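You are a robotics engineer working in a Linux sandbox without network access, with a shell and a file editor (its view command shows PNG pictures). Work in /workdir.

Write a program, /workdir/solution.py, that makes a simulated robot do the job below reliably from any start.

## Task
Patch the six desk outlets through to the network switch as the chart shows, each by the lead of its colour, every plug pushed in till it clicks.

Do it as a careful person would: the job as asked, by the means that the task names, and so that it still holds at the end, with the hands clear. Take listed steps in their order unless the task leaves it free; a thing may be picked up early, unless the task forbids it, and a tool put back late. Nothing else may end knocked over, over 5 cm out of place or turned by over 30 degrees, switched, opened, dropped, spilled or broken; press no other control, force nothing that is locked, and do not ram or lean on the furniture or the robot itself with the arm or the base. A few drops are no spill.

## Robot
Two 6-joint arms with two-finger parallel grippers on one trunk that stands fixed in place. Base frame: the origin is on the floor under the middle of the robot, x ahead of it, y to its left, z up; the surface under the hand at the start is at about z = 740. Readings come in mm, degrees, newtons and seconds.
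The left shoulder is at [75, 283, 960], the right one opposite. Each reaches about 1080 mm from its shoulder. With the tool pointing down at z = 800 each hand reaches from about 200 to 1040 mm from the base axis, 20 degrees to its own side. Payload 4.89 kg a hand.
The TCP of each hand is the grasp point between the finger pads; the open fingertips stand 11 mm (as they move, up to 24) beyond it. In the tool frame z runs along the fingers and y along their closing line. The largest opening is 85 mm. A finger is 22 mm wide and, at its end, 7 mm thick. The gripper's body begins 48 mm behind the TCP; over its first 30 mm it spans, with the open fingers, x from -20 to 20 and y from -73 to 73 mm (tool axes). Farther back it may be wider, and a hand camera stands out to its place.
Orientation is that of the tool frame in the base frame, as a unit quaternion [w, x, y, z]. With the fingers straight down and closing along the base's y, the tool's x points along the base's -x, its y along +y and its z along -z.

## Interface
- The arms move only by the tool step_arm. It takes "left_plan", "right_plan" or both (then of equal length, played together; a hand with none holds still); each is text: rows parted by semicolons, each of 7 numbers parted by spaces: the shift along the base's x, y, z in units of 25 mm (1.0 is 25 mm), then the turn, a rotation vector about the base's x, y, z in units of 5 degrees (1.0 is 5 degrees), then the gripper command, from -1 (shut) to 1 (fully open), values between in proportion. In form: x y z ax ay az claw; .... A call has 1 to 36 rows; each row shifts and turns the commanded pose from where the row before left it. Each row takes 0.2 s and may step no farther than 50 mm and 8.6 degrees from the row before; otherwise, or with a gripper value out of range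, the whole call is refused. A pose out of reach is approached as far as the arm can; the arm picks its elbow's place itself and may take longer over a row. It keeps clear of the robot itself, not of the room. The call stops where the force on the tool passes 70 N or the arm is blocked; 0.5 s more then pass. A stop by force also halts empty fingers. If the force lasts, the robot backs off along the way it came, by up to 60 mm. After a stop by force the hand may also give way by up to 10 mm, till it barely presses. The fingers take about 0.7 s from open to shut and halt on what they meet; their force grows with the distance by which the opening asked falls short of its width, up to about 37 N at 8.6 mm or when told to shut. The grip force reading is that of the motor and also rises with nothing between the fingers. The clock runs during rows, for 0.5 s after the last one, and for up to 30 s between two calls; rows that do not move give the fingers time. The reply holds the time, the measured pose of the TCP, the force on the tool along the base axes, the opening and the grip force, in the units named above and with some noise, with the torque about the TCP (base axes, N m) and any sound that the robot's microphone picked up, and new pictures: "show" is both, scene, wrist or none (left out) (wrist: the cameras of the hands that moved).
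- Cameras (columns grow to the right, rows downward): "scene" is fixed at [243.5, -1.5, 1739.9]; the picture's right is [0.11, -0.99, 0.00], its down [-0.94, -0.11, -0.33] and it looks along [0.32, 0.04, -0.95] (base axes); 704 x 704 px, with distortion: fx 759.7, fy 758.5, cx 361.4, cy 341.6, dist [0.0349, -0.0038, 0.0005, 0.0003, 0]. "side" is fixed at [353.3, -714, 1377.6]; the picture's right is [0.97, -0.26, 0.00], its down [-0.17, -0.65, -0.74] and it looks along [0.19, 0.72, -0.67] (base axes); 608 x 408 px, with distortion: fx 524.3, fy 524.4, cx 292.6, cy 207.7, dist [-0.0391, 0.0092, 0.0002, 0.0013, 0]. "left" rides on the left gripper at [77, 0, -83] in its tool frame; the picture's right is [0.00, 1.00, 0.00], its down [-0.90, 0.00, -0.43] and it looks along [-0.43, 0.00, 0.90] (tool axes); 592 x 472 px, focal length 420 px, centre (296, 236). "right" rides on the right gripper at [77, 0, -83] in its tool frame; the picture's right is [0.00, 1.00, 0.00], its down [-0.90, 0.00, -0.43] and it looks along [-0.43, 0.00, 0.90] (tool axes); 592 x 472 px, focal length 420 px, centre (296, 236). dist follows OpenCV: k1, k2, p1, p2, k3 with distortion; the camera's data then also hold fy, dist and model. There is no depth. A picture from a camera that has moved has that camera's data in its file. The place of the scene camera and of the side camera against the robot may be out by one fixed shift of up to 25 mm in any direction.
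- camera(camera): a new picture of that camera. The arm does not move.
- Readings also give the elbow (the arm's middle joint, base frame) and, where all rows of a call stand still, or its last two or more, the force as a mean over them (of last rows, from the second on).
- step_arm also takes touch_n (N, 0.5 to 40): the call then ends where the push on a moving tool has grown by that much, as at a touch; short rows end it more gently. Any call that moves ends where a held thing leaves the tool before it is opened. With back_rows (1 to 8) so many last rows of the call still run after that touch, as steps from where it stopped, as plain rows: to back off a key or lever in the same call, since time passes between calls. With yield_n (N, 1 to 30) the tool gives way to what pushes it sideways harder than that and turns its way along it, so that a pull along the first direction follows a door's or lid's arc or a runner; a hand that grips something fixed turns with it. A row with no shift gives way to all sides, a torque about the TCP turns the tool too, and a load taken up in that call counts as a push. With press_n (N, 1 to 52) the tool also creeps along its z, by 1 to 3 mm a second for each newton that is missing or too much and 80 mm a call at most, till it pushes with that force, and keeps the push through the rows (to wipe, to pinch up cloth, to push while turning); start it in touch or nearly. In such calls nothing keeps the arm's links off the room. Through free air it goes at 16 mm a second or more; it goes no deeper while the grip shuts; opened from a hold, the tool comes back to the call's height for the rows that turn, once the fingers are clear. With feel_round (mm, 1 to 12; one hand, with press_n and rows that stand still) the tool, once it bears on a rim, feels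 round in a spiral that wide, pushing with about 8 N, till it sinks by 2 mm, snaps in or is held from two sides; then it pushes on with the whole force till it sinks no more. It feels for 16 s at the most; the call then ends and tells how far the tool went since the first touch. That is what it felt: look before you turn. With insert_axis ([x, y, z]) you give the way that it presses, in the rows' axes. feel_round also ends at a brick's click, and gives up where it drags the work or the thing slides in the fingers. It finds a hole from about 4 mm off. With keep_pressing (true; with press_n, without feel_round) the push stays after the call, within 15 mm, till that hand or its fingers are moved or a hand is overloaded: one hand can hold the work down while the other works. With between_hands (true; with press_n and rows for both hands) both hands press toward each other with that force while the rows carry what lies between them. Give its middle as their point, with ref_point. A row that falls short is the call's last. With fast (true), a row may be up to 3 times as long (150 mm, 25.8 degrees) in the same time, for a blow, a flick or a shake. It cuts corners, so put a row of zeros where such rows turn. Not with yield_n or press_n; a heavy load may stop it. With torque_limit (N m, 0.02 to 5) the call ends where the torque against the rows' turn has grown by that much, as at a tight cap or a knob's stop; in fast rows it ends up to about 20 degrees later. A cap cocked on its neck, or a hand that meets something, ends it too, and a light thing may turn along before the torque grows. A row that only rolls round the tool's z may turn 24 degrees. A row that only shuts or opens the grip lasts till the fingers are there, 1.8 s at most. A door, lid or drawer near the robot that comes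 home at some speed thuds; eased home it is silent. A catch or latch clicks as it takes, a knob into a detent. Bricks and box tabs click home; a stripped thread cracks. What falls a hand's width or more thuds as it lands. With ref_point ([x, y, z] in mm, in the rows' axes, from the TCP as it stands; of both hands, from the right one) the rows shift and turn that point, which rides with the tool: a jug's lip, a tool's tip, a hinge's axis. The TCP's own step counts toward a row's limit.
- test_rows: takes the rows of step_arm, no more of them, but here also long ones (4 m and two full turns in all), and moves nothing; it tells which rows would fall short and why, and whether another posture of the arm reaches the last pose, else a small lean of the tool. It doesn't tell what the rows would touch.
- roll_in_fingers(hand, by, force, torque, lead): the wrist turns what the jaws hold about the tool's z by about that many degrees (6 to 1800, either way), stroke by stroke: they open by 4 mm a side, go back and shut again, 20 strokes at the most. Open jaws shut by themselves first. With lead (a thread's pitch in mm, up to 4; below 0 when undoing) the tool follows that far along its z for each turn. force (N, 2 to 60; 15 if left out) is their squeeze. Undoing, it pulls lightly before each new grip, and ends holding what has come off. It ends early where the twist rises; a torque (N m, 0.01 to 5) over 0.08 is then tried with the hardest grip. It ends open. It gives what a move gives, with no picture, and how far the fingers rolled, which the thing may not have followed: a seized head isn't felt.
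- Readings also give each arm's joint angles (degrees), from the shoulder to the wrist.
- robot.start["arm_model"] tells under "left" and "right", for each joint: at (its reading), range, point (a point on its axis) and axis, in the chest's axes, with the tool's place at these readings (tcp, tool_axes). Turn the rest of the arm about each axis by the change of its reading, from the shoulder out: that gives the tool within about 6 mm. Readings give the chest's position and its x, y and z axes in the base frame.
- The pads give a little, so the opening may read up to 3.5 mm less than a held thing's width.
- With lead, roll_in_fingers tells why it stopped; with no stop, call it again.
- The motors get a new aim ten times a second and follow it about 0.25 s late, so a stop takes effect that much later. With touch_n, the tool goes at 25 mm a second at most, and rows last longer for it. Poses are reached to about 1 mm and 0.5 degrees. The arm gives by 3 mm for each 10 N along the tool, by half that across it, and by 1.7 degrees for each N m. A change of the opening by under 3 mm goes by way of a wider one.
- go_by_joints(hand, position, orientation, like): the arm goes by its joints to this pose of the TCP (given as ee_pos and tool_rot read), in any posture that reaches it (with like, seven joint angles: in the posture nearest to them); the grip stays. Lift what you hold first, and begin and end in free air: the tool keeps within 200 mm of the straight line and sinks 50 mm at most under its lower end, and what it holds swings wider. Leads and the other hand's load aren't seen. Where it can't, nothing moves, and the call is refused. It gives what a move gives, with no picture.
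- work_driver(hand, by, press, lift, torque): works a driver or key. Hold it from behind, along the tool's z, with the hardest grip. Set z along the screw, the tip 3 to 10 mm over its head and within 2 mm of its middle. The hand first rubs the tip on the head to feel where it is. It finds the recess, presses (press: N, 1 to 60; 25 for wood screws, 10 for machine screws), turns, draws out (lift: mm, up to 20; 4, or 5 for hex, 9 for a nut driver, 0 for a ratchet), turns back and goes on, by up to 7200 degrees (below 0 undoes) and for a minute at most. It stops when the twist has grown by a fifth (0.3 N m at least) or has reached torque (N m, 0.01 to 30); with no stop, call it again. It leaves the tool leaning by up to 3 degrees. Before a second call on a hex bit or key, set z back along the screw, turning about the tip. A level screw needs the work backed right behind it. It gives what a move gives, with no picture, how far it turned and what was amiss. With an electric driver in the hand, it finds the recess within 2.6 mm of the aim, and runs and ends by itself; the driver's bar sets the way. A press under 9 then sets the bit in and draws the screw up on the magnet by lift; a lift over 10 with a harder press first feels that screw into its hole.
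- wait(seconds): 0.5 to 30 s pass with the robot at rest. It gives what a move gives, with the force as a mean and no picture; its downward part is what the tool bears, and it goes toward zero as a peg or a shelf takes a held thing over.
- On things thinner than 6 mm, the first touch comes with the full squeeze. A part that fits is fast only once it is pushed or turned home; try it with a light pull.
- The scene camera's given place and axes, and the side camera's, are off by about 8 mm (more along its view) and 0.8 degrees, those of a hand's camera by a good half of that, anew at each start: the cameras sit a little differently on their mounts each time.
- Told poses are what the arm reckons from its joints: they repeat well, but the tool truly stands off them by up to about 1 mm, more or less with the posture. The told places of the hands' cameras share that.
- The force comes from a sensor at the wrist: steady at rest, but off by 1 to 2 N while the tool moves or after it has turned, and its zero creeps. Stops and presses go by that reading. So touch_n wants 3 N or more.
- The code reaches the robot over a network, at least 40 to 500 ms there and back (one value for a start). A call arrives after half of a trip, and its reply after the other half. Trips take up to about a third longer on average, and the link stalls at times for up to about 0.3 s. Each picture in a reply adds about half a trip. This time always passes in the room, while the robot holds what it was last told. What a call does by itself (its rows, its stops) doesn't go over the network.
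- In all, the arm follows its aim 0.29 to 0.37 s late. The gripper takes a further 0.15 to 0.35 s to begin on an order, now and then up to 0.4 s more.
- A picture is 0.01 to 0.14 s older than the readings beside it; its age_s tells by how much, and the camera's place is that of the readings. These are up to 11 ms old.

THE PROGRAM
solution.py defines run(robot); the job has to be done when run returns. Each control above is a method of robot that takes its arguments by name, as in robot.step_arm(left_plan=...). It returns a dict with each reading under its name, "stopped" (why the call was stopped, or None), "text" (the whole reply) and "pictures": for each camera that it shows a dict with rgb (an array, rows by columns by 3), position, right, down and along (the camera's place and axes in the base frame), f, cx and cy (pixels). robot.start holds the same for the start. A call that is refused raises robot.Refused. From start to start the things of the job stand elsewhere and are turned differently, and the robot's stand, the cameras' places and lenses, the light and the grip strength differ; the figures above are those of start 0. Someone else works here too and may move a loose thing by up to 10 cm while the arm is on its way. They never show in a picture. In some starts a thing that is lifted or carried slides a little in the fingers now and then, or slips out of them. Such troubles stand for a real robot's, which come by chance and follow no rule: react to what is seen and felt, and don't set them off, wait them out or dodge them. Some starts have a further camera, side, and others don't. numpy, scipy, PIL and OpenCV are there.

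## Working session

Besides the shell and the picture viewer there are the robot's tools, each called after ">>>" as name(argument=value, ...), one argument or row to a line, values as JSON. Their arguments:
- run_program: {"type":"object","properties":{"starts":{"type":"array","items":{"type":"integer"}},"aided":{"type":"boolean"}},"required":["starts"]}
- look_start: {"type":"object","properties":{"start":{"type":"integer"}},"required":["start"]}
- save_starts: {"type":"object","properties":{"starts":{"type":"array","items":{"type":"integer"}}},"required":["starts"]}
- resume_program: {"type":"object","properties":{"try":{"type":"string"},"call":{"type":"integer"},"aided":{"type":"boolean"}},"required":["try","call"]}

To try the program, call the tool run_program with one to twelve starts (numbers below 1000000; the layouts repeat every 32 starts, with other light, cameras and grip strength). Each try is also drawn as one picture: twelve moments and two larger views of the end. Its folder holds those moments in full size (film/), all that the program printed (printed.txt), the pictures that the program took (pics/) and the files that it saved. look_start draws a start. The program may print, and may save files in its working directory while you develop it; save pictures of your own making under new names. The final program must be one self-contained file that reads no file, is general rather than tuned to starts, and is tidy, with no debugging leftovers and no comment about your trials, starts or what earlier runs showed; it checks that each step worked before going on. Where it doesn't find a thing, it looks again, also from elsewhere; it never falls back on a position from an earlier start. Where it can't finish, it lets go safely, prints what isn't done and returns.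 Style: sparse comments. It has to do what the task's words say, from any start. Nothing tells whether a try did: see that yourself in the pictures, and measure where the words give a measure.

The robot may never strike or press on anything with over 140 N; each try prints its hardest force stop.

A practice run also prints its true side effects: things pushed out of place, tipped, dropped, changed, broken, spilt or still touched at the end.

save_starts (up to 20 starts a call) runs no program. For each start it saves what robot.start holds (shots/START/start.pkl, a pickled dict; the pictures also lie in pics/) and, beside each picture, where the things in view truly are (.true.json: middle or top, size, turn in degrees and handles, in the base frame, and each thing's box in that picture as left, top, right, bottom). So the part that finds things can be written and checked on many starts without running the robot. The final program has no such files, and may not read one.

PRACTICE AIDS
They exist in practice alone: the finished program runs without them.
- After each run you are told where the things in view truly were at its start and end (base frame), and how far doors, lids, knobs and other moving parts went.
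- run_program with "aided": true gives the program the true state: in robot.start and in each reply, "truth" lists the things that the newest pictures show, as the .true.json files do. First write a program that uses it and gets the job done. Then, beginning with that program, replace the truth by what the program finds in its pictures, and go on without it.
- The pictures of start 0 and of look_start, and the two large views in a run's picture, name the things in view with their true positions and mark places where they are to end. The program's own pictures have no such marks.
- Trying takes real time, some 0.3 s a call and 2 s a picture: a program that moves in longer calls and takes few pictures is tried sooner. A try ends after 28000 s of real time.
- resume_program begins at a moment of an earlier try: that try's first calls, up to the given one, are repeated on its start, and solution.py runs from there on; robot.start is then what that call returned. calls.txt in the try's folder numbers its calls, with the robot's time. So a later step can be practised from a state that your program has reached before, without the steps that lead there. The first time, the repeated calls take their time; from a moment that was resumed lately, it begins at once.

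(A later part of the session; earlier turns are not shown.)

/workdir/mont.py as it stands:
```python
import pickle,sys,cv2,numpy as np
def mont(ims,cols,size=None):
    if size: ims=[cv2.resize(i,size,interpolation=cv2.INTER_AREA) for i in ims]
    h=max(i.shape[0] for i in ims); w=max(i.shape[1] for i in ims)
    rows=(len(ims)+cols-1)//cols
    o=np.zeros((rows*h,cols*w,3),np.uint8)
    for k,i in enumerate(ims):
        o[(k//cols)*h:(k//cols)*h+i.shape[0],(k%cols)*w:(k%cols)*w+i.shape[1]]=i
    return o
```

```bash
cd /workdir; cat > lib0.py <<'E'
import numpy as np, cv2, pickle
from scipy.spatial.transform import Rotation as Rot
def qmat(q): return Rot.from_quat([q[1],q[2],q[3],q[0]]).as_matrix()
DOWN=np.diag([-1.,1,-1])
def rz(a): return Rot.from_euler('z',a,degrees=True).as_matrix()
def ry(a): return Rot.from_euler('y',a,degrees=True).as_matrix()
def rx(a): return Rot.from_euler('x',a,degrees=True).as_matrix()
def ray(p,u,v):
    x=(u-p['cx'])/p['f']; y=(v-p['cy'])/p.get('fy',p['f'])
    if 'dist' in p:
        x,y=cv2.undistortPoints(np.array([[[x,y]]],float),np.eye(3),np.array(p['dist'],float))[0,0]
    d=np.array(p['right'])*x+np.array(p['down'])*y+np.array(p['along'])
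    return d/np.linalg.norm(d)
def onz(p,u,v,z):
    d=ray(p,u,v); o=np.array(p['position']); return o+d*(z-o[2])/d[2]
def proj(p,X):
    d=np.asarray(X,float)-np.array(p['position'])
    z=d@np.array(p['along'])
    return np.stack([p['cx']+p['f']*(d@np.array(p['right']))/z,p['cy']+p['f']*(d@np.array(p['down']))/z],-1)
def tri(obs):
    A=np.zeros((3,3));b=np.zeros(3)
    for p,u,v in obs:
        d=ray(p,u,v);M=np.eye(3)-np.outer(d,d);A+=M;b+=M@np.array(p['position'])
    return np.linalg.solve(A,b)
class R0:
    def __init__(s,robot):
        s.r=robot; s.last=robot.start; s.g={'left':1,'right':1}; s.log=[]
    def pose(s,h): return np.array(s.last[h+'_ee_pos']),qmat(s.last[h+'_tool_rot'])
    def go(s,h,p=None,R=None,g=None,step=40,astep=8,hold=1,**kw):
        p0,R0_=s.pose(h)
        p=p0 if p is None else np.array(p,float); R=R0_ if R is None else R
        if g is not None: s.g[h]=g
        w=np.degrees(Rot.from_matrix(R@R0_.T).as_rotvec()); d=p-p0
        n=max(1,int(np.ceil(max(np.linalg.norm(d)/step,np.linalg.norm(w)/astep))))
        row=' '.join('%.5f'%x for x in [*(d/n/25),*(w/n/5),s.g[h]])
        rows=[row]*n+['0 0 0 0 0 0 %.4f'%s.g[h]]*hold
        s.last=s.r.step_arm(**{h+'_plan':';'.join(rows)},**kw)
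        p1,R1=s.pose(h)
        print(h,'t=%.1f'%s.last['clock'],'aim',p.round(1),'err',(p1-p).round(1),np.degrees(Rot.from_matrix(R1@R.T).as_rotvec()).round(1),'F',s.last[h+'_wrist_force'],'open',s.last[h+'_opening'],s.last['stopped'])
        s.log.append(s.last)
        return s.last
    def save(s): pickle.dump(s.log,open('log.pkl','wb'))
E
python3 -c "
from lib0 import *
d=pickle.load(open('shots/0/start.pkl','rb'))
P=d['pictures']
print(tri([(P['scene'],252,232),(P['left'],145,163)]))
print(tri([(P['scene'],483,244),(P['right'],483,245)]))
print(tri([(P['scene'],612,258),(P['right'],279,245)]))
print(onz(P['scene'],386,244,780))
"
cat lib0.py > solution.py; cat >> solution.py <<'E'
def run(robot):
    a=R0(robot)
    S=dict(show='wrist')
    a.go('left',[700,150,900],DOWN,**S)
    print(a.last['text'])
    a.go('left',[700,150,830],DOWN,**S)
    a.go('left',[690,150,820],ry(-35)@DOWN,**S)
    a.go('left',[690,110,820],ry(-35)@DOWN,**S)
    a.go('left',[690,150,900],rz(-90)@DOWN,**S)
    a.go('left',[650,200,820],rz(-90)@DOWN,**S)
    a.go('left',[621,208,790],rz(-90)@DOWN,**S)
    a.go('left',[621,208,780],DOWN,**S)
    a.go('left',[600,300,1000],DOWN,show='both')
    a.go('right',[760,-200,900],ry(15)@DOWN,**S)
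    a.go('right',[760,-200,830],ry(15)@DOWN,**S)
    a.go('right',[730,-200,820],ry(-20)@DOWN,**S)
    a.go('right',[650,-30,1000],ry(-50)@DOWN,**S)
    a.save()
E
```

```text
[722.12824293 209.86386946 765.75725081]
[ 713.2184785  -112.81099063  814.49690805]
[ 686.30374305 -268.78862687  865.48986194]
[719.36813032  17.45031212 780.        ]
```

```bash
cd /workdir; python3 -c "
from lib0 import *
d=pickle.load(open('shots/0/start.pkl','rb'))
P=d['pictures']
for z in (770,780,790): print(onz(P['scene'],483,244,z),onz(P['right'],483,245,z),onz(P['scene'],612,258,z),onz(P['right'],279,245,z))
print(onz(P['right'],400,297,740))
"
sed -i 's/\[760,-200,900\],ry(15)@DOWN/[750,-200,900],DOWN/; s/\[760,-200,830\],ry(15)@DOWN/[750,-200,820],DOWN/; s/\[700,150,830\]/[700,150,845]/; s/\[690,150,820\]/[680,150,820]/; s/\[690,110,820\]/[680,110,820]/' solution.py
```

```text
[ 739.49461121 -118.30964804  770.        ] [732.14891571 -91.39625769 770.        ] [ 737.54346245 -298.27574341  770.        ] [ 731.75788846 -273.18659206  770.        ]
[ 734.3807375 -117.1053007  780.       ] [727.10556096 -96.37542412 780.        ] [ 732.44970575 -295.21588421  780.        ] [ 726.72623411 -272.72619134  780.        ]
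[ 729.26686379 -115.90095337  790.        ] [ 722.06220621 -101.35459056  790.        ] [ 727.35594905 -292.15602501  790.        ] [ 721.69457975 -272.26579062  790.        ]
[ 807.22270321 -150.78088658  740.        ]
```

>>> run_program(
  starts=[0],
)

```text
start 0: the program ran to its end; ended at 27 s after 13 calls; force stops 0; side effects: none; picture: runs/004_start0/film.png
truly, at the start (base frame, mm): patch lead middle [685.0, -78.0, 743.0]; patch plug middle [693.0, 187.0, 745.0], turned 178.0 degrees; patch plug middle [677.0, -343.0, 745.0], turned -2.0 degrees; patch lead middle [447.0, -78.0, 743.0]; patch plug middle [458.0, 187.0, 745.0], turned 178.0 degrees; patch plug middle [439.0, -342.0, 745.0], turned -2.0 degrees; patch lead middle [671.0, 7.0, 743.0]; patch plug middle [681.0, 272.0, 745.0], turned 178.0 degrees; patch plug middle [662.0, -258.0, 745.0], turned -2.0 degrees; patch lead middle [565.0, 20.0, 744.0]; patch plug middle [596.0, 278.0, 745.0], turned 179.0 degrees; patch plug middle [450.0, -207.0, 750.0], turned -47.0 degrees; patch lead middle [608.0, -57.0, 743.0]; patch plug middle [621.0, 208.0, 745.0], turned 176.0 degrees; patch plug middle [588.0, -321.0, 745.0], turned -4.0 degrees; patch lead middle [527.0, -34.0, 743.0]
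truly, at the end (base frame, mm): patch lead middle [685.0, -78.0, 743.0]; patch plug middle [693.0, 187.0, 745.0], turned 178.0 degrees; patch plug middle [677.0, -343.0, 745.0], turned -2.0 degrees; patch lead middle [447.0, -78.0, 743.0]; patch plug middle [458.0, 187.0, 745.0], turned 178.0 degrees; patch plug middle [439.0, -342.0, 745.0], turned -2.0 degrees; patch lead middle [671.0, 7.0, 743.0]; patch plug middle [681.0, 272.0, 745.0], turned 178.0 degrees; patch plug middle [662.0, -258.0, 745.0], turned -2.0 degrees; patch lead middle [565.0, 20.0, 744.0]; patch plug middle [596.0, 278.0, 745.0], turned 179.0 degrees; patch plug middle [450.0, -207.0, 750.0], turned -47.0 degrees; patch lead middle [608.0, -57.0, 743.0]; patch plug middle [621.0, 208.0, 745.0], turned 176.0 degrees; patch plug middle [588.0, -321.0, 745.0], turned -4.0 degrees; patch lead middle [527.0, -34.0, 743.0]
left t=2.4 aim [700. 150. 900.] err [ 0.1 -0.3  0.5] [0. 0. 0.] F [0.2, 0.4, 0.6] open 85.1 None
clock: 2.4
left_ee_pos: [700.1, 149.7, 900.5]
left_tool_rot: [0.0, 0.0, 1.0, 0.0]
left_wrist_force: [0.2, 0.4, 0.6]
left_wrist_torque: [-0.05, 0.04, 0.0]
left_opening: 85.1
left_finger_force: 0.1
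left_joint angles: [11.8, 32.9, 0.0, 83.5, 116.4, 90.0, 11.8]
left_elbow: [284.0, 366.1, 1317.0]
right_ee_pos: [640.5, -257.8, 1021.2]
right_tool_rot: [0.0, 0.001, 1.0, 0.0]
right_wrist_force: [0.1, -0.1, 0.1]
right_wrist_torque: [0.02, 0.02, -0.01]
right_opening: 85.1
right_finger_force: 0.0
right_joint angles: [2.7, 15.1, 0.0, 90.8, 105.9, 90.0, 2.8]
right_elbow: [169.9, -407.9, 1370.1]
left joints allow a turn about the tool's z of: [180.0, -160.0]
chest position: [-0.1, 0.1, 959.9]
chest axes: [[1.0, -0.0001, 0.0], [0.0001, 1.0, -0.0001], [0.0, 0.0001, 1.0]]
left t=3.8 aim [700. 150. 845.] err [-0.4  0.  -0.5] [-0.1  0.   0. ] F [0.2, 0.1, 0.3] open 85.1 None
left t=5.8 aim [680. 150. 820.] err [ 0.2 -0.1  0.2] [-0.1 -0.2 -0. ] F [1.5, -0.7, 0.5] open 85.1 None
left t=7.0 aim [680. 110. 820.] err [ 0.4  0.  -0.6] [ 0.4 -0.  -0. ] F [1.4, 0.3, 0.0] open 85.1 None
left t=10.3 aim [690. 150. 900.] err [0.5 0.  0.4] [0.3 0.2 0.2] F [3.8, -0.9, -3.4] open 85.1 None
left t=11.9 aim [650. 200. 820.] err [-0.2  0.1 -0.1] [-0.2  0.2  0.2] F [3.4, -0.7, -2.3] open 85.1 None
left t=13.3 aim [621. 208. 790.] err [-0.3  0.4  0.3] [-0.1 -0.2  0.2] F [3.6, -0.5, -2.8] open 85.1 None
left t=16.7 aim [621. 208. 780.] err [-0.3  0.2 -0.3] [ 0.1 -0.1 -0.2] F [0.9, -0.3, 0.8] open 85.1 None
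left t=18.9 aim [ 600.  300. 1000.] err [-0.2 -0.4 -0.4] [-0.2  0.2  0.3] F [0.5, 0.0, -0.1] open 85.1 None
right t=21.0 aim [ 750. -200.  900.] err [-0.5  0.  -0.2] [0. 0. 0.] F [-0.3, -0.6, 0.3] open 85.1 None
right t=22.4 aim [ 750. -200.  820.] err [0.6 0.  0.4] [0. 0. 0.] F [0.3, 0.2, -0.1] open 85.1 None
right t=24.0 aim [ 730. -200.  820.] err [-0.6 -0.1  0.1] [ 0.1 -0.   0. ] F [0.2, 0.4, 0.0] open 85.1 None
right t=26.4 aim [ 650.  -30. 1000.] err [0.4 0.2 0. ] [-0.   0.1  0.1] F [0.6, 1.0, -0.2] open 85.1 None
```

```bash
cd /workdir; ls runs/004_start0 runs/004_start0/pics; cat runs/004_start0/calls.txt | cut -c1-200; python3 -c "
from mont import *
import glob
L=pickle.load(open('runs/004_start0/log.pkl','rb'))
ims=[]
for k,r in enumerate(L):
    h='left' if k<9 else 'right'
    if k==8: continue
    im=r['pictures'][h]['rgb'][:,:,::-1].copy()
    cv2.putText(im,str(k),(10,460),0,1,(255,255,255),2)
    ims.append(im)
cv2.imwrite('tmp/a.png',mont(ims,3))
"
```

```text
runs/004_start0:
calls.txt
film
film.png
log.pkl
pics
printed.txt
solution.py

runs/004_start0/pics:
000_left.json
000_left.png
000_right.json
000_right.png
000_scene.json
000_scene.png
000_side.json
000_side.png
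001_left.json
001_left.png
002_left.json
002_left.png
003_left.json
003_left.png
005_left.json
005_left.png
006_left.json
006_left.png
007_left.json
007_left.png
009_left.json
009_left.png
010_left.json
010_left.png
011_left.json
011_left.png
011_scene.json
011_scene.png
012_right.json
012_right.png
013_right.json
013_right.png
014_right.json
014_right.png
016_right.json
016_right.png
1 2.4 s step_arm
2 3.8 s step_arm
3 5.8 s step_arm
4 7.0 s step_arm
5 10.3 s step_arm
6 11.9 s step_arm
7 13.3 s step_arm
8 16.7 s step_arm
9 18.9 s step_arm
10 21.0 s step_arm
11 22.4 s step_arm
12 24.0 s step_arm
13 26.4 s step_arm
```

View /workdir/tmp/a.png

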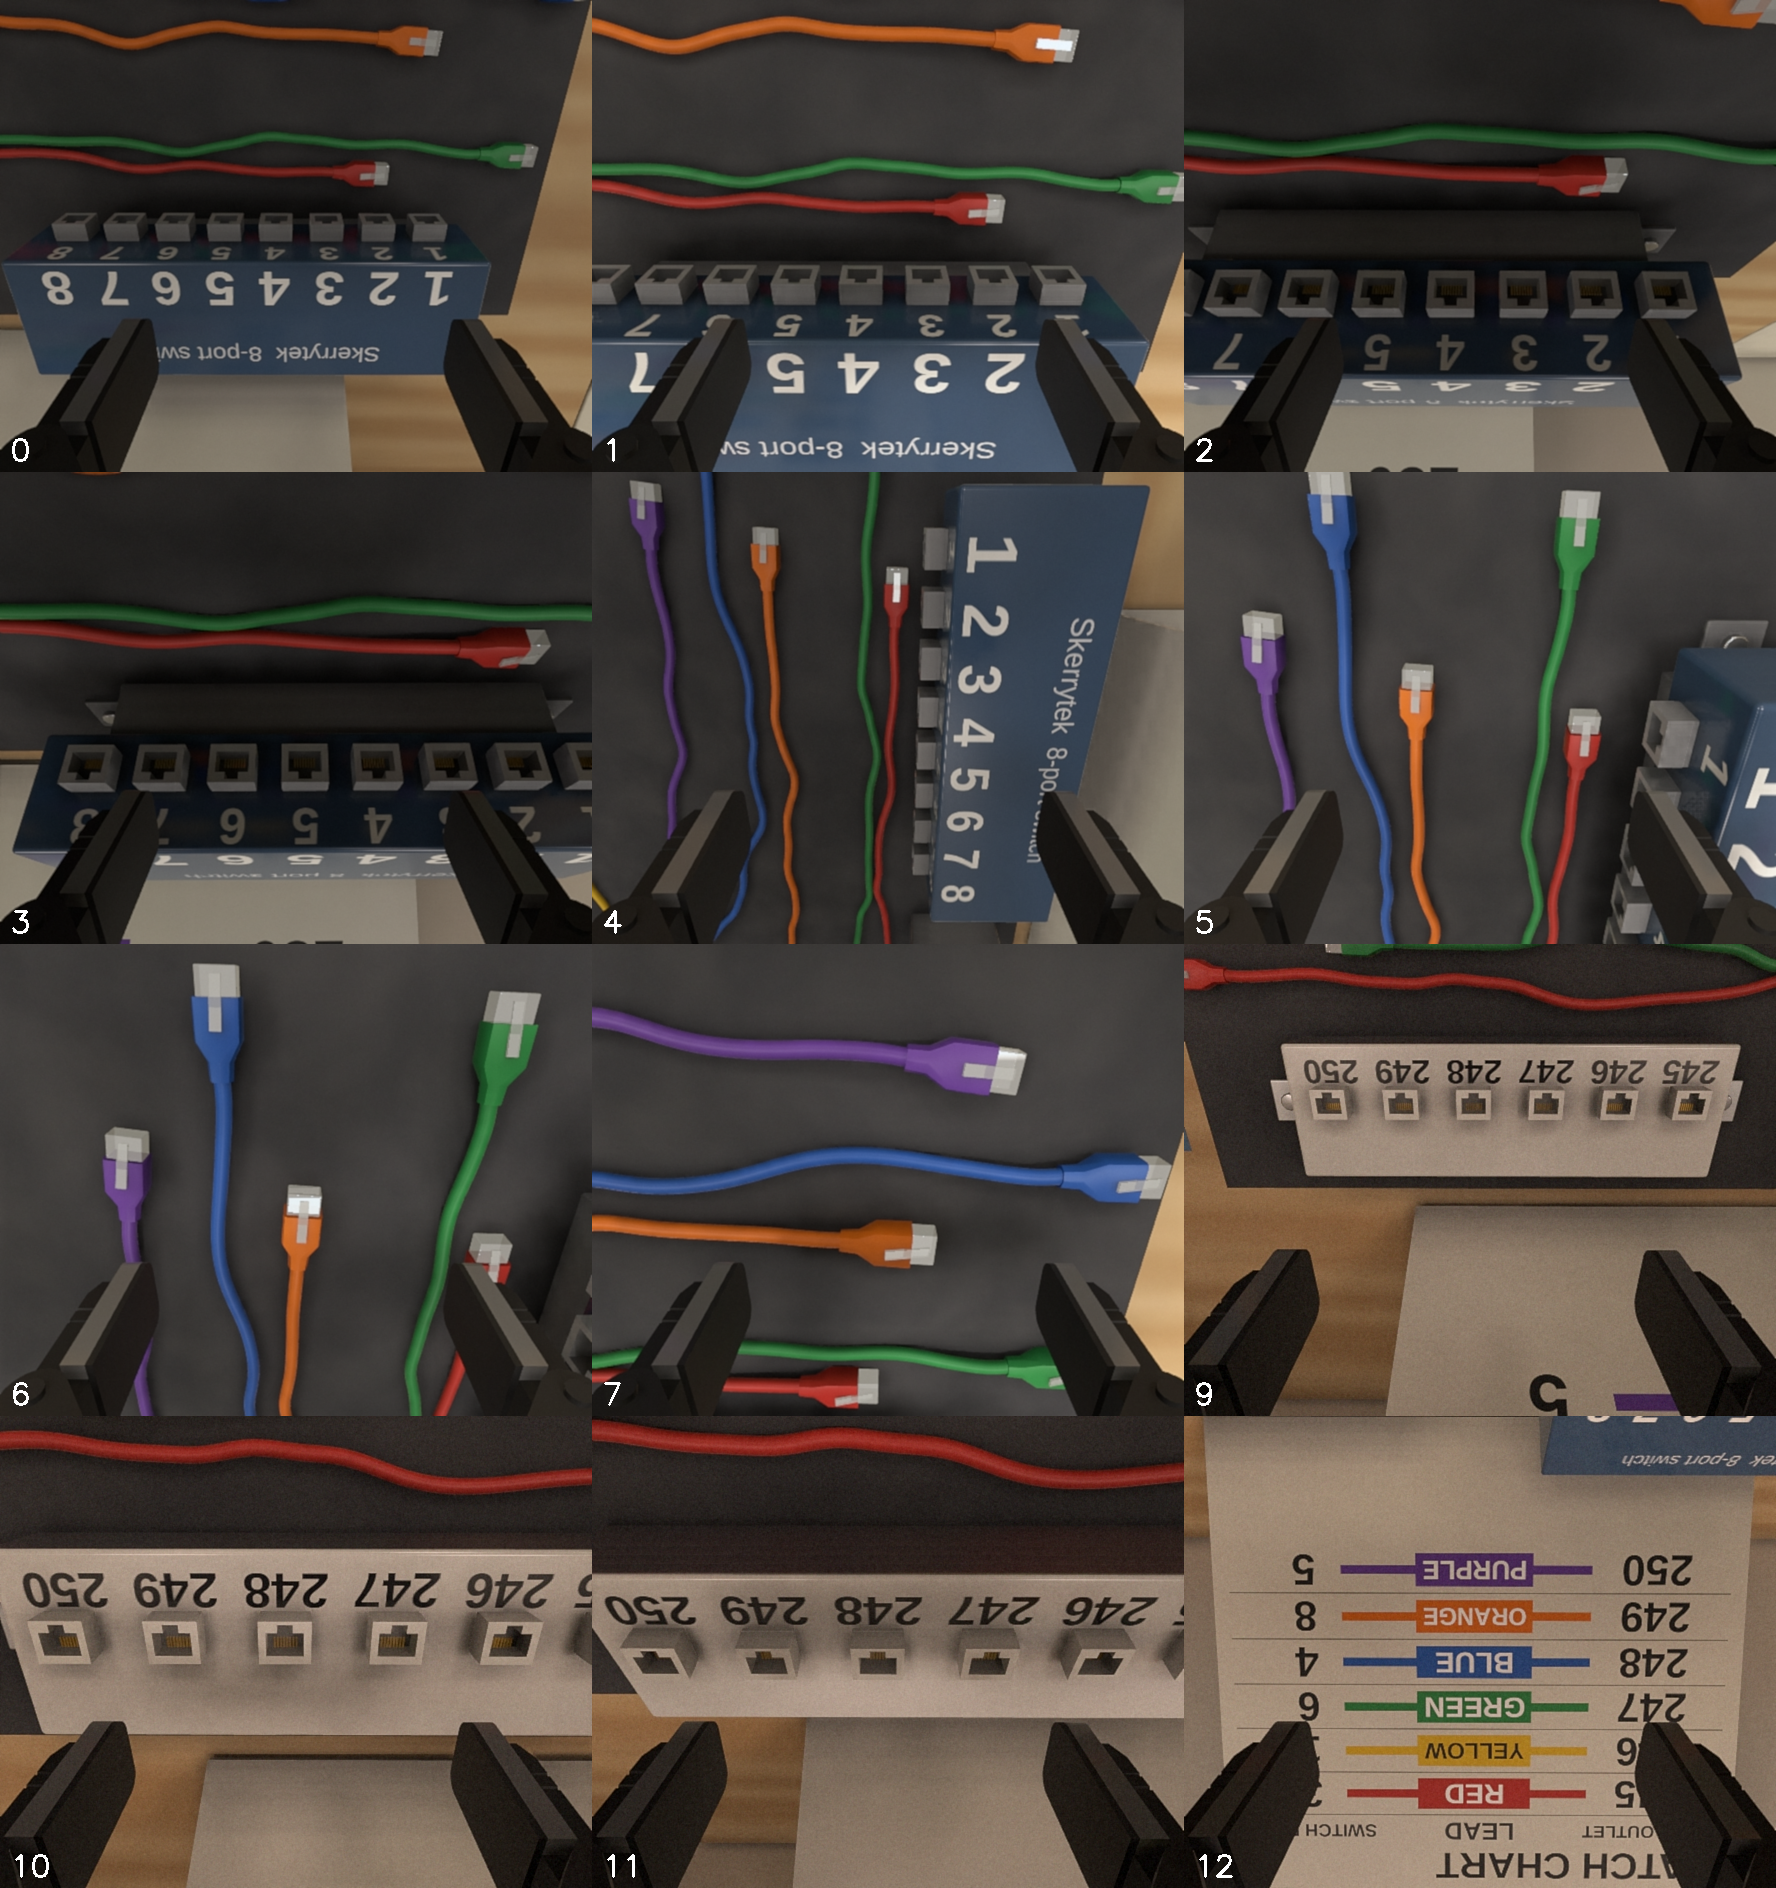

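```bash
cd /workdir; cat >> mont.py <<'E'
def crop(im,x0,y0,x1,y1,s,gain=1.0,grid=20):
    c=np.clip(im[y0:y1,x0:x1,::-1]*float(gain),0,255).astype(np.uint8)
    c=cv2.resize(c,None,fx=s,fy=s,interpolation=cv2.INTER_CUBIC)
    if grid:
        for x in range((x0//grid+1)*grid,x1,grid):
            X=int((x-x0+.5)*s); cv2.line(c,(X,0),(X,8),(0,255,255),1); cv2.putText(c,str(x),(X-12,20),0,.4,(0,255,255),1)
        for y in range((y0//grid+1)*grid,y1,grid):
            Y=int((y-y0+.5)*s); cv2.line(c,(0,Y),(8,Y),(0,255,255),1); cv2.putText(c,str(y),(10,Y+4),0,.4,(0,255,255),1)
    return c
E
python3 -c "
from mont import *
L=pickle.load(open('runs/004_start0/log.pkl','rb'))
g=lambda k:L[k]['pictures']['left' if k<9 else 'right']['rgb']
ims=[crop(g(2),220,240,380,340,5,2.5),crop(g(1),220,240,380,340,5,2),crop(g(10),240,170,400,270,5,1.5),crop(g(7),220,240,380,340,5,1.3),crop(g(6),220,230,380,330,5,1.3),crop(g(3),440,130,592,230,5,1.6)]
cv2.imwrite('tmp/a.png',mont(ims,2))
"
```

```text
(no output)
```

View /workdir/tmp/a.png

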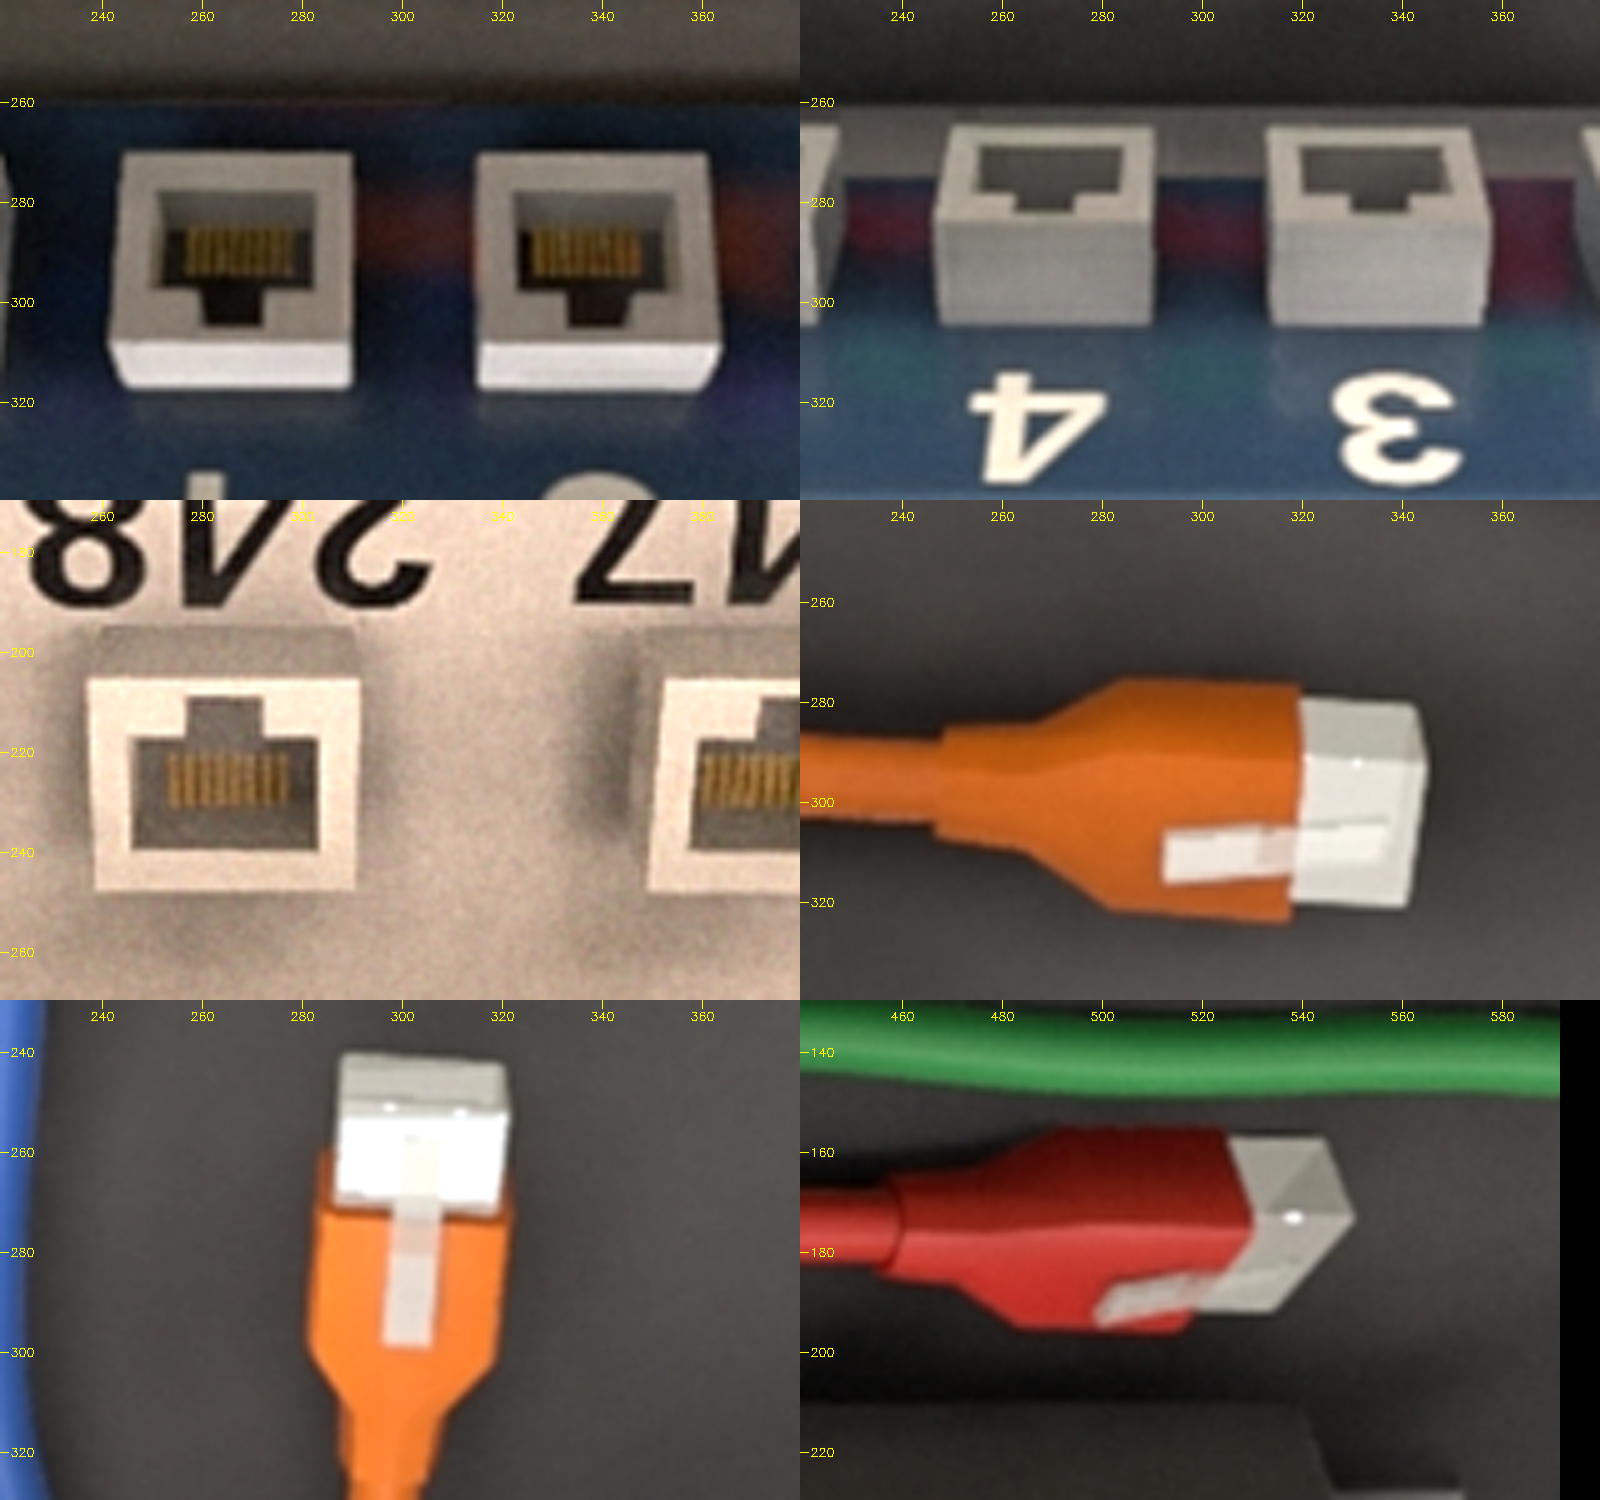

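```bash
cd /workdir; python3 -c "
from lib0 import *
np.set_printoptions(precision=1,suppress=True)
L=pickle.load(open('runs/004_start0/log.pkl','rb'))
g=lambda k:L[k]['pictures']['left' if k<9 else 'right']
for a,b in [((244.5,270),(250,265)),((290,270),(290.5,265)),((290,308),(291,284)),((241.5,308),(246.5,284)),((251.5,278),(255.5,268.5)),((282.5,278),(284,268.5)),((282.5,298),(284.5,278.5)),((250.5,297),(254.5,278.5)),((260,304.5),(262,282)),((272,304.5),(274.5,282)),((245,317),(248,304)),((289.5,317),(290,304))]:
    print(tri([(g(2),*a),(g(1),*b)]))
print('port1',tri([(g(2),483,289),(g(1),467,274)]), 'port 7',tri([(g(2),52,288),(g(1),72,274)]))
print('top corners',tri([(g(0),489,264),(g(4),959-592,487-472)]),tri([(g(0),4,262),(g(4),932-592,921-472)]),tri([(g(0),463,376),(g(4),1149-592,487-472)]),tri([(g(0),40,373),(g(4),1047-592,921-472)]))
print('base',onz(g(3),122,213,740),onz(g(3),540,212,740))
print('outlet')
X=tri([(g(10),264.5,227),(g(11),286,248),(g(9),289,163)]);print(X)
z=X[2]
for p in [(237,205.5),(291.5,205.5),(290.5,247.5),(238.5,247.5),(246,217.5),(283,217.5),(283,239.5),(246,239.5),(257,209),(272,209)]:
    print(onz(g(10),p[0],p[1],z))
print(onz(g(9),144,163,z),onz(g(9),507,163,z))
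print([onz(g(9),u,v,z-8) for u,v in [(98,101),(556,101),(523,232),(124,232)]])
print('plug')
for p,z in [((345,292),749),((341,320),749),((320,291),750),((317.5,324),750),((282,321),750),((284,291),750),((265,309),748.5),((246,307),748),((248,285),742),((292,306),753),((292,316),753),((319,276),740),((284,275),740)]:
    print(p,onz(g(7),p[0],p[1],z))
for k in (0,1,2,4,7,9):
    r=L[k];h='left' if k<9 else 'right';R=qmat(r[h+'_tool_rot']);p=g(k)
    print(R.T@(p['position']-np.array(r[h+'_ee_pos'])),(R.T@p['along']*1000),(R.T@p['right']*1000))
"

```

```text
[706.  131.  780.7]
[706.  147.2 780.6]
[706.1 147.5 794.7]
[706.1 131.  794.8]
[705.8 133.6 783.8]
[705.8 144.7 783.8]
[705.9 144.9 791.2]
[706.1 133.7 790.8]
[706.  137.  793.6]
[706.  141.3 793.5]
[714.8 131.2 795. ]
[714.8 147.1 795. ]
port1 [706.1 214.8 787.7] port 7 [706.1  63.7 787.7]
top corners [713.7 233.7 822.4] [713.9  20.  821.5] [778.3 233.6 822.3] [778.7  18.4 820.4]
base [730.   31.3 740. ] [731.1 221.1 740. ]
outlet
[ 729.2 -205.7  779.8]
[ 722.1 -218.6  779.8]
[ 722.1 -201.4  779.8]
[ 737.  -201.8  779.8]
[ 737.  -219.1  779.8]
[ 726.2 -216.   779.8]
[ 726.2 -204.2  779.8]
[ 734.1 -204.3  779.8]
[ 734.  -216.4  779.8]
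[ 723.3 -212.4  779.8]
[ 723.3 -207.6  779.8]
[ 729.3 -275.1  779.8] [729.6 -95.4 779.8]
[array([ 700.9, -295.5,  771.8]), array([701.3, -74.2, 771.8]), array([771.1, -74. , 771.8]), array([ 770.7, -295.3,  771.8])]
plug
(345, 292) [617.8 223.2 749. ]
(341, 320) [628.7 222.4 749. ]
(320, 291) [616.7 215.2 750. ]
(317.5, 324) [629.5 214.6 750. ]
(282, 321) [628.3 203.  750. ]
(284, 291) [616.7 203.8 750. ]
(265, 309) [624.6 197.5 748.5]
(246, 307) [624.1 191.2 748. ]
(248, 285) [619.4 191.5 742. ]
(292, 306) [620.3 206.3 753. ]
(292, 316) [624.1 206.3 753. ]
(319, 276) [617.2 215.4 740. ]
(284, 275) [616.8 203.6 740. ]
[ 76.9  -0.2 -82.5] [-430.5   -0.4  902.5] [  -1.  1000.     0.1]
[ 76.4  -0.5 -82.7] [-430.8    0.1  902.5] [  -1.2 1000.    -0.7]
[ 76.8  -0.1 -82.5] [-429.5   -2.2  903.1] [  -0.3 1000.     2.3]
[ 76.7  -0.  -82.6] [-430.7   -1.9  902.5] [  -2.2 1000.     1. ]
[ 76.5  -0.5 -82.2] [-430.1   -1.1  902.8] [   0.3 1000.     1.3]
[ 76.7   0.2 -83.2] [-429.7   -0.6  903. ] [  -1.7 1000.    -0.1]
```

```bash
cd /workdir; cat > kin0.py <<'E'
from lib0 import *
from scipy.optimize import least_squares
np.set_printoptions(precision=1,suppress=True,linewidth=200)
class Kin:
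    def __init__(s,start,h):
        m=start['arm_model'][h]; s.at=np.array(m['at']); s.rng=np.array(m['range']); s.pt=np.array(m['point'])+start['chest position']; s.ax=np.array(m['axis']); s.tcp=np.array(m['tcp'])+start['chest position']; s.R=np.array(m['tool_axes']).T
    def fk(s,q):
        R=np.eye(3);t=np.zeros(3);pts=[]
        for i in range(7):
            pts.append(R@s.pt[i]+t)
            r=Rot.from_rotvec(s.ax[i]*np.radians(q[i]-s.at[i])).as_matrix()
            t=R@(s.pt[i]-r@s.pt[i])+t; R=R@r
        return R@s.tcp+t,R@s.R,np.array(pts)
    def ik(s,p,R,q0):
        def f(q):
            a,b,_=s.fk(q); return np.r_[a-p,200*Rot.from_matrix(b@R.T).as_rotvec(),q[2]]
        r=least_squares(f,q0); return r.x,np.linalg.norm(r.fun)
    def path(s,poses,q=None):
        q=s.at.copy() if q is None else q
        for p1,R1 in poses:
            p0,R0_,_=s.fk(q); w=Rot.from_matrix(R1@R0_.T).as_rotvec()
            for t in np.linspace(0,1,8)[1:]:
                q,e=s.ik(p0+(np.array(p1)-p0)*t,Rot.from_rotvec(w*t).as_matrix()@R0_,q)
            print(p1,q,round(e,1),'wrist',s.fk(q)[2][4:6].round(0).tolist())
        return q
E
python3 -c "
from kin0 import *
d=pickle.load(open('shots/0/start.pkl','rb'))
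K=Kin(d,'right');KL=Kin(d,'left')
print('right, camera behind')
for y in (-50,-200,-370):
  K.path([([600,-300,765],rz(-90)@ry(-30)@DOWN),([700,y,900],rz(-180)@ry(-30)@DOWN),([720,y,800],rz(-180)@ry(60)@DOWN)])
print('left, camera behind')
for y in (-50,-200,-370):
  KL.path([([600,-300,765],rz(-90)@ry(-30)@DOWN),([700,y,900],rz(-180)@ry(-30)@DOWN),([720,y,800],rz(-180)@ry(60)@DOWN)])
print('right, camera front')
for y in (-50,-370):
  K.path([([600,-300,765],rz(90)@ry(45)@DOWN),([700,y,900],ry(45)@DOWN),([720,y,800],ry(-45)@DOWN)])
print('left switch')
KL.path([([600,250,765],rz(90)@DOWN),([700,100,800],DOWN)])
"

```

```text
right, camera behind
[600, -300, 765] [ 10.9  35.8   0.  108.7 138.2 119.4 102.6] 0.0 wrist [[526.0, -323.0, 986.0], [502.0, -198.0, 986.0]]
[700, -50, 900] [ 16.8  57.2   0.   37.5  65.8  81.7 194.7] 0.0 wrist [[774.0, -197.0, 1158.0], [737.0, -75.0, 1158.0]]
[720, -50, 800] [ 26.1  56.4   0.   99.7 213.3 112.4 193.8] 0.0 wrist [[518.0, -188.0, 837.0], [462.0, -74.0, 837.0]]
[600, -300, 765] [ 10.9  35.8   0.  108.7 138.2 119.4 102.6] 0.0 wrist [[526.0, -323.0, 986.0], [502.0, -198.0, 986.0]]
[700, -200, 900] [  6.4  47.3  -0.   55.8  73.2  86.8 185.5] 0.0 wrist [[749.0, -336.0, 1159.0], [735.0, -210.0, 1159.0]]
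[720, -200, 800] [ 10.5  53.    0.  113.3 225.9  99.1 185.3] 0.0 wrist [[484.0, -334.0, 835.0], [461.0, -209.0, 835.0]]
[600, -300, 765] [ 10.9  35.8   0.  108.7 138.2 119.4 102.6] 0.0 wrist [[526.0, -323.0, 986.0], [502.0, -198.0, 986.0]]
[700, -370, 900] [ -6.4  42.8  -0.   63.9  76.8  93.2 174.5] 0.0 wrist [[721.0, -487.0, 1159.0], [735.0, -360.0, 1159.0]]
[720, -370, 800] [-10.9  51.6  -0.  121.2 232.4  80.6 174.5] 0.0 wrist [[437.0, -485.0, 835.0], [461.0, -360.0, 835.0]]
left, camera behind
[600, -300, 765] [ 38.4  62.1  -0.   61.7 143.5  66.9 -47.5] 0.0 wrist [[605.0, -21.0, 941.0], [526.0, -120.0, 941.0]]
[700, -50, 900] [  23.    76.1   -0.     0.    48.6   78.6 -159.7] 2.0 wrist [[787.0, 103.0, 1156.0], [737.0, -14.0, 1156.0]]
[720, -50, 800] [  34.3   60.4    0.    87.2  202.6  119.2 -161.1] 0.0 wrist [[535.0, 87.0, 839.0], [463.0, -18.0, 839.0]]
[600, -300, 765] [ 38.4  62.1  -0.   61.7 143.5  66.9 -47.5] 0.0 wrist [[605.0, -21.0, 941.0], [526.0, -120.0, 941.0]]
[700, -200, 900] [  30.3   77.2    0.     0.    62.7   72.2 -149.8] 52.0 wrist [[744.0, 12.0, 1141.0], [680.0, -98.0, 1141.0]]
[720, -200, 800] [  43.9  129.     0.   -61.6  118.7  126.9 -154.3] 0.0 wrist [[553.0, -65.0, 843.0], [465.0, -157.0, 843.0]]
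[600, -300, 765] [ 38.4  62.1  -0.   61.7 143.5  66.9 -47.5] 0.0 wrist [[605.0, -21.0, 941.0], [526.0, -120.0, 941.0]]
[700, -370, 900] [  37.1   80.    -0.     0.    83.    65.5 -136.7] 118.6 wrist [[697.0, -71.0, 1102.0], [621.0, -172.0, 1102.0]]
[720, -370, 800] [  51.2   97.6    0.     0.   145.8  129.5 -148.7] 17.4 wrist [[562.0, -215.0, 852.0], [463.0, -295.0, 852.0]]
right, camera front
[600, -300, 765] [ 15.7  40.6   0.  104.3 129.7 132.9 -68.3] 0.0 wrist [[541.0, -277.0, 962.0], [507.0, -155.0, 962.0]]
[700, -50, 900] [15.7 77.1  0.   0.  34.9 78.4 11.6] 8.0 wrist [[825.0, -198.0, 1142.0], [791.0, -76.0, 1142.0]]
[720, -50, 800] [ 24.5  49.    0.   99.7 191.  107.   17.8] 0.0 wrist [[534.0, -196.0, 904.0], [482.0, -81.0, 904.0]]
[600, -300, 765] [ 15.7  40.6   0.  104.3 129.7 132.9 -68.3] 0.0 wrist [[541.0, -277.0, 962.0], [507.0, -155.0, 962.0]]
[700, -370, 900] [-6.  54.2 -0.  45.7 55.  94.2 -4.2] 0.0 wrist [[787.0, -489.0, 1142.0], [801.0, -363.0, 1142.0]]
[720, -370, 800] [-10.   42.1  -0.  120.6 207.2  82.9  -7.1] 0.0 wrist [[457.0, -483.0, 901.0], [479.0, -358.0, 901.0]]
left switch
[600, 250, 765] [  3.8  31.1   0.  112.9 143.9  90.   93.8] 0.0 wrist [[509.0, 383.0, 1007.0], [500.0, 257.0, 1007.0]]
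[700, 100, 800] [ 15.8  42.4   0.   83.8 126.2  90.   15.8] 0.0 wrist [[638.0, 249.0, 1042.0], [604.0, 127.0, 1042.0]]
```

```bash
cd /workdir; python3 -c "
from mont import *
def g(s,c): return pickle.load(open(f'shots/{s}/start.pkl','rb'))['pictures'][c]['rgb']
ims=[crop(g(33,'scene'),200,0,520,260,2.5,2.5,0),crop(g(12,'scene'),200,0,520,260,2.5,2.5,0),crop(g(23,'side'),300,120,608,380,2.5,1.5,0),crop(g(25,'side'),250,100,570,360,2.5,1.5,0)]
cv2.imwrite('tmp/a.png',mont(ims,2))
"
```

```text
(no output)
```

View /workdir/tmp/a.png

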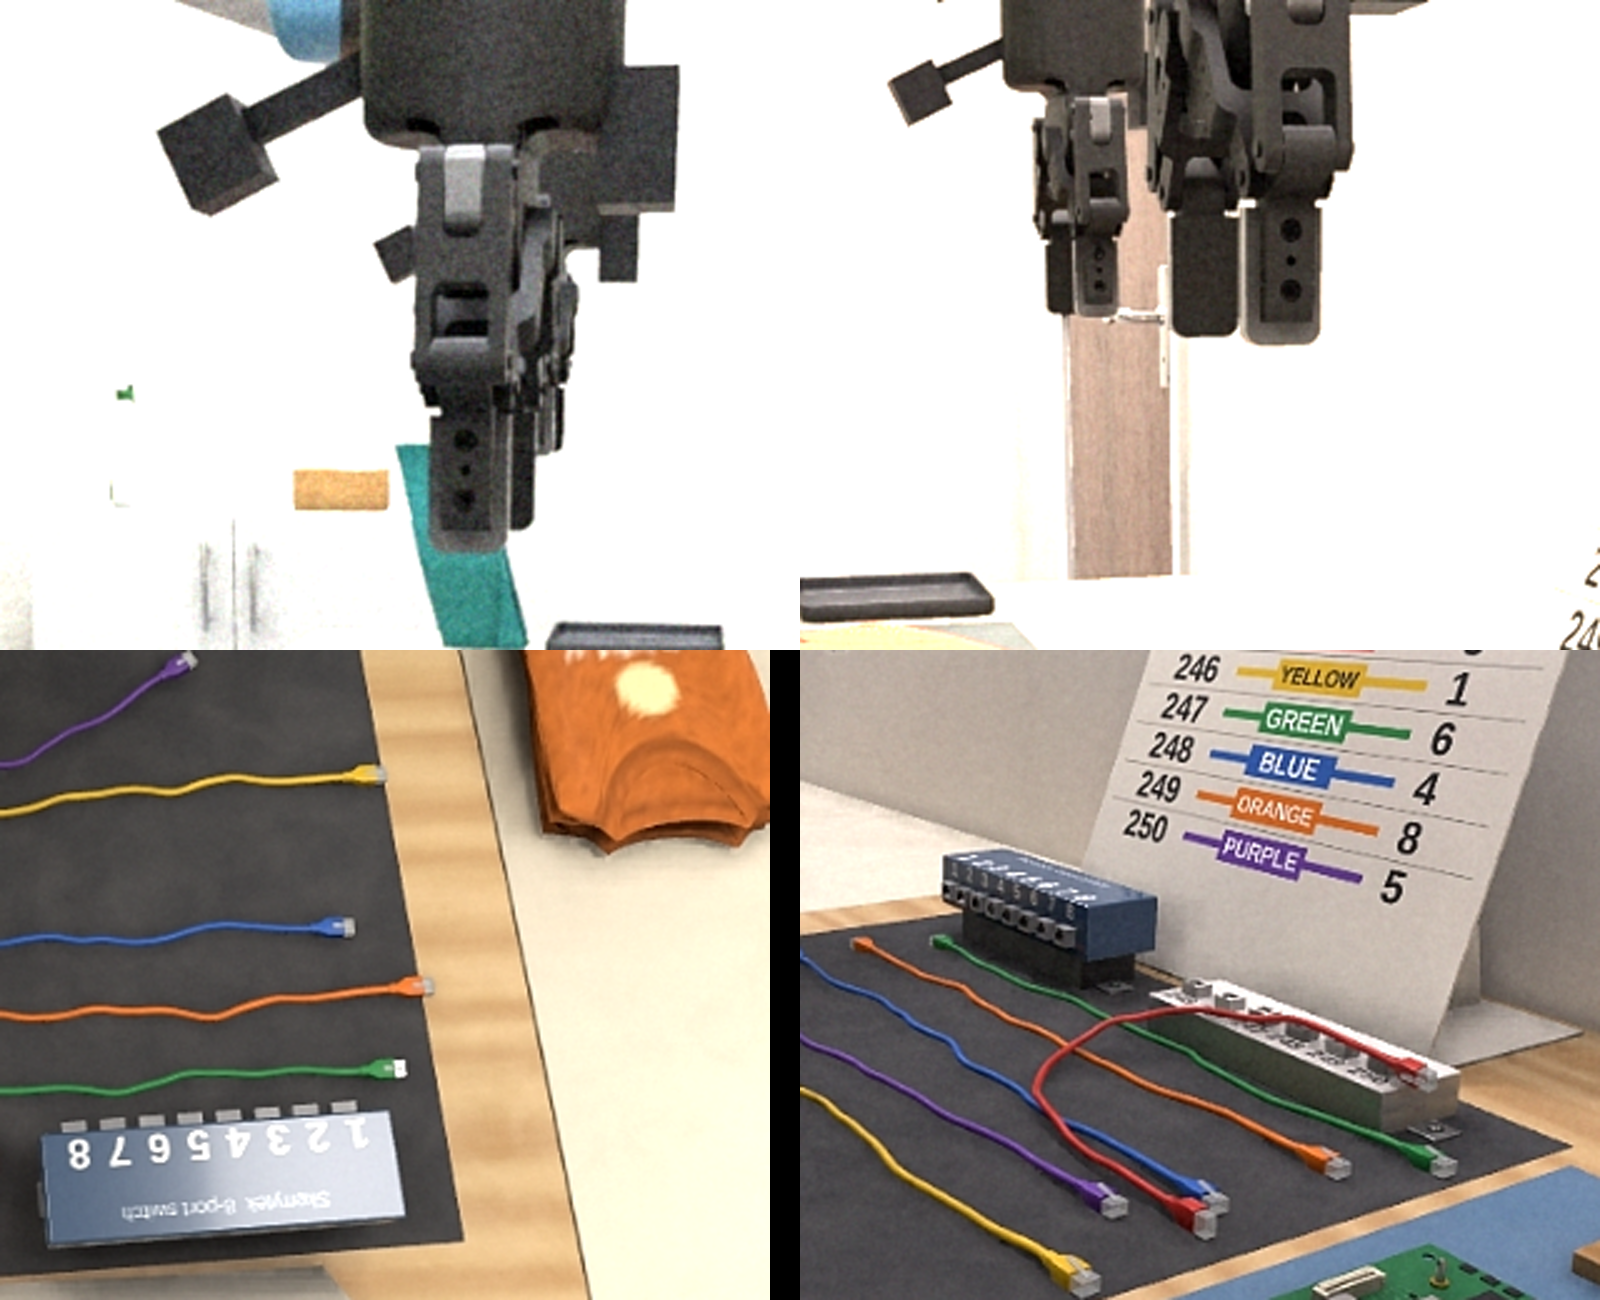

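```bash
cd /workdir; cat lib0.py > solution.py; cat >> solution.py <<'E'
def run(robot):
    a=R0(robot)
    S=dict(show='wrist')
    R=rz(86)@DOWN; d=-R[:,0]; c=np.array([621,208,745.])
    a.go('left',[530,100,790],R,g=-0.35)
    a.go('left',[530,100,755],R,step=3,touch_n=4)
    print(a.last['text'][:600])
    a.go('left',[530,100,790],R,**S)
    T=c-5.5*d
    a.go('left',[T[0],T[1],800],R,**S)
    a.go('left',[T[0],T[1],765.5],R,**S)
    a.go('left',g=-1,hold=4,**S)
    print(a.last['left_finger_force'])
    a.go('left',[T[0],T[1],860],R,**S)
    a.go('left',[640,38,860],DOWN,**S)
    a.go('right',[640,-60,880],rz(90)@ry(-55)@DOWN,show='both')
    a.go('right',[600,-260,950],DOWN)
    a.go('left',[706-20.5-6,38.5,807.5],DOWN,show='both')
    a.go('left',hold=1,press_n=20,feel_round=4,insert_axis=[1,0,0],**S)
    print(a.last['text'])
    a.go('left',g=-0.5,hold=3,**S)
    a.go('left',a.pose('left')[0]+[0,0,60],show='both')
    a.save()
E
cat > show.py <<'E'
import sys,glob
from mont import *
run=sorted(glob.glob('runs/*'+sys.argv[1]+'*'))[-1]
sel=sys.argv[2:]
fs=[f for f in sorted(glob.glob(run+'/pics/*.png')) if not f.split('/')[-1].startswith('000')]
if sel and sel[0]=='hand': fs=[f for f in fs if 'left' in f or 'right' in f]; sel=sel[1:]
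if sel: fs=[f for f in fs if any(f.split('/')[-1].startswith(s) for s in sel)]
ims=[]
for f in fs[:12]:
    im=cv2.imread(f)
    if im.shape[0]>472: im=cv2.resize(im,(472,472),interpolation=cv2.INTER_AREA)
    im=np.clip(im*1.3,0,255).astype(np.uint8)
    cv2.putText(im,f.split('/')[-1][:-4],(5,im.shape[0]-8),0,.7,(255,255,255),2); ims.append(im)
cv2.imwrite('tmp/a.png',mont(ims,3 if len(ims)>4 else 2)); print(run,len(fs))
E
```

```text
(no output)
```

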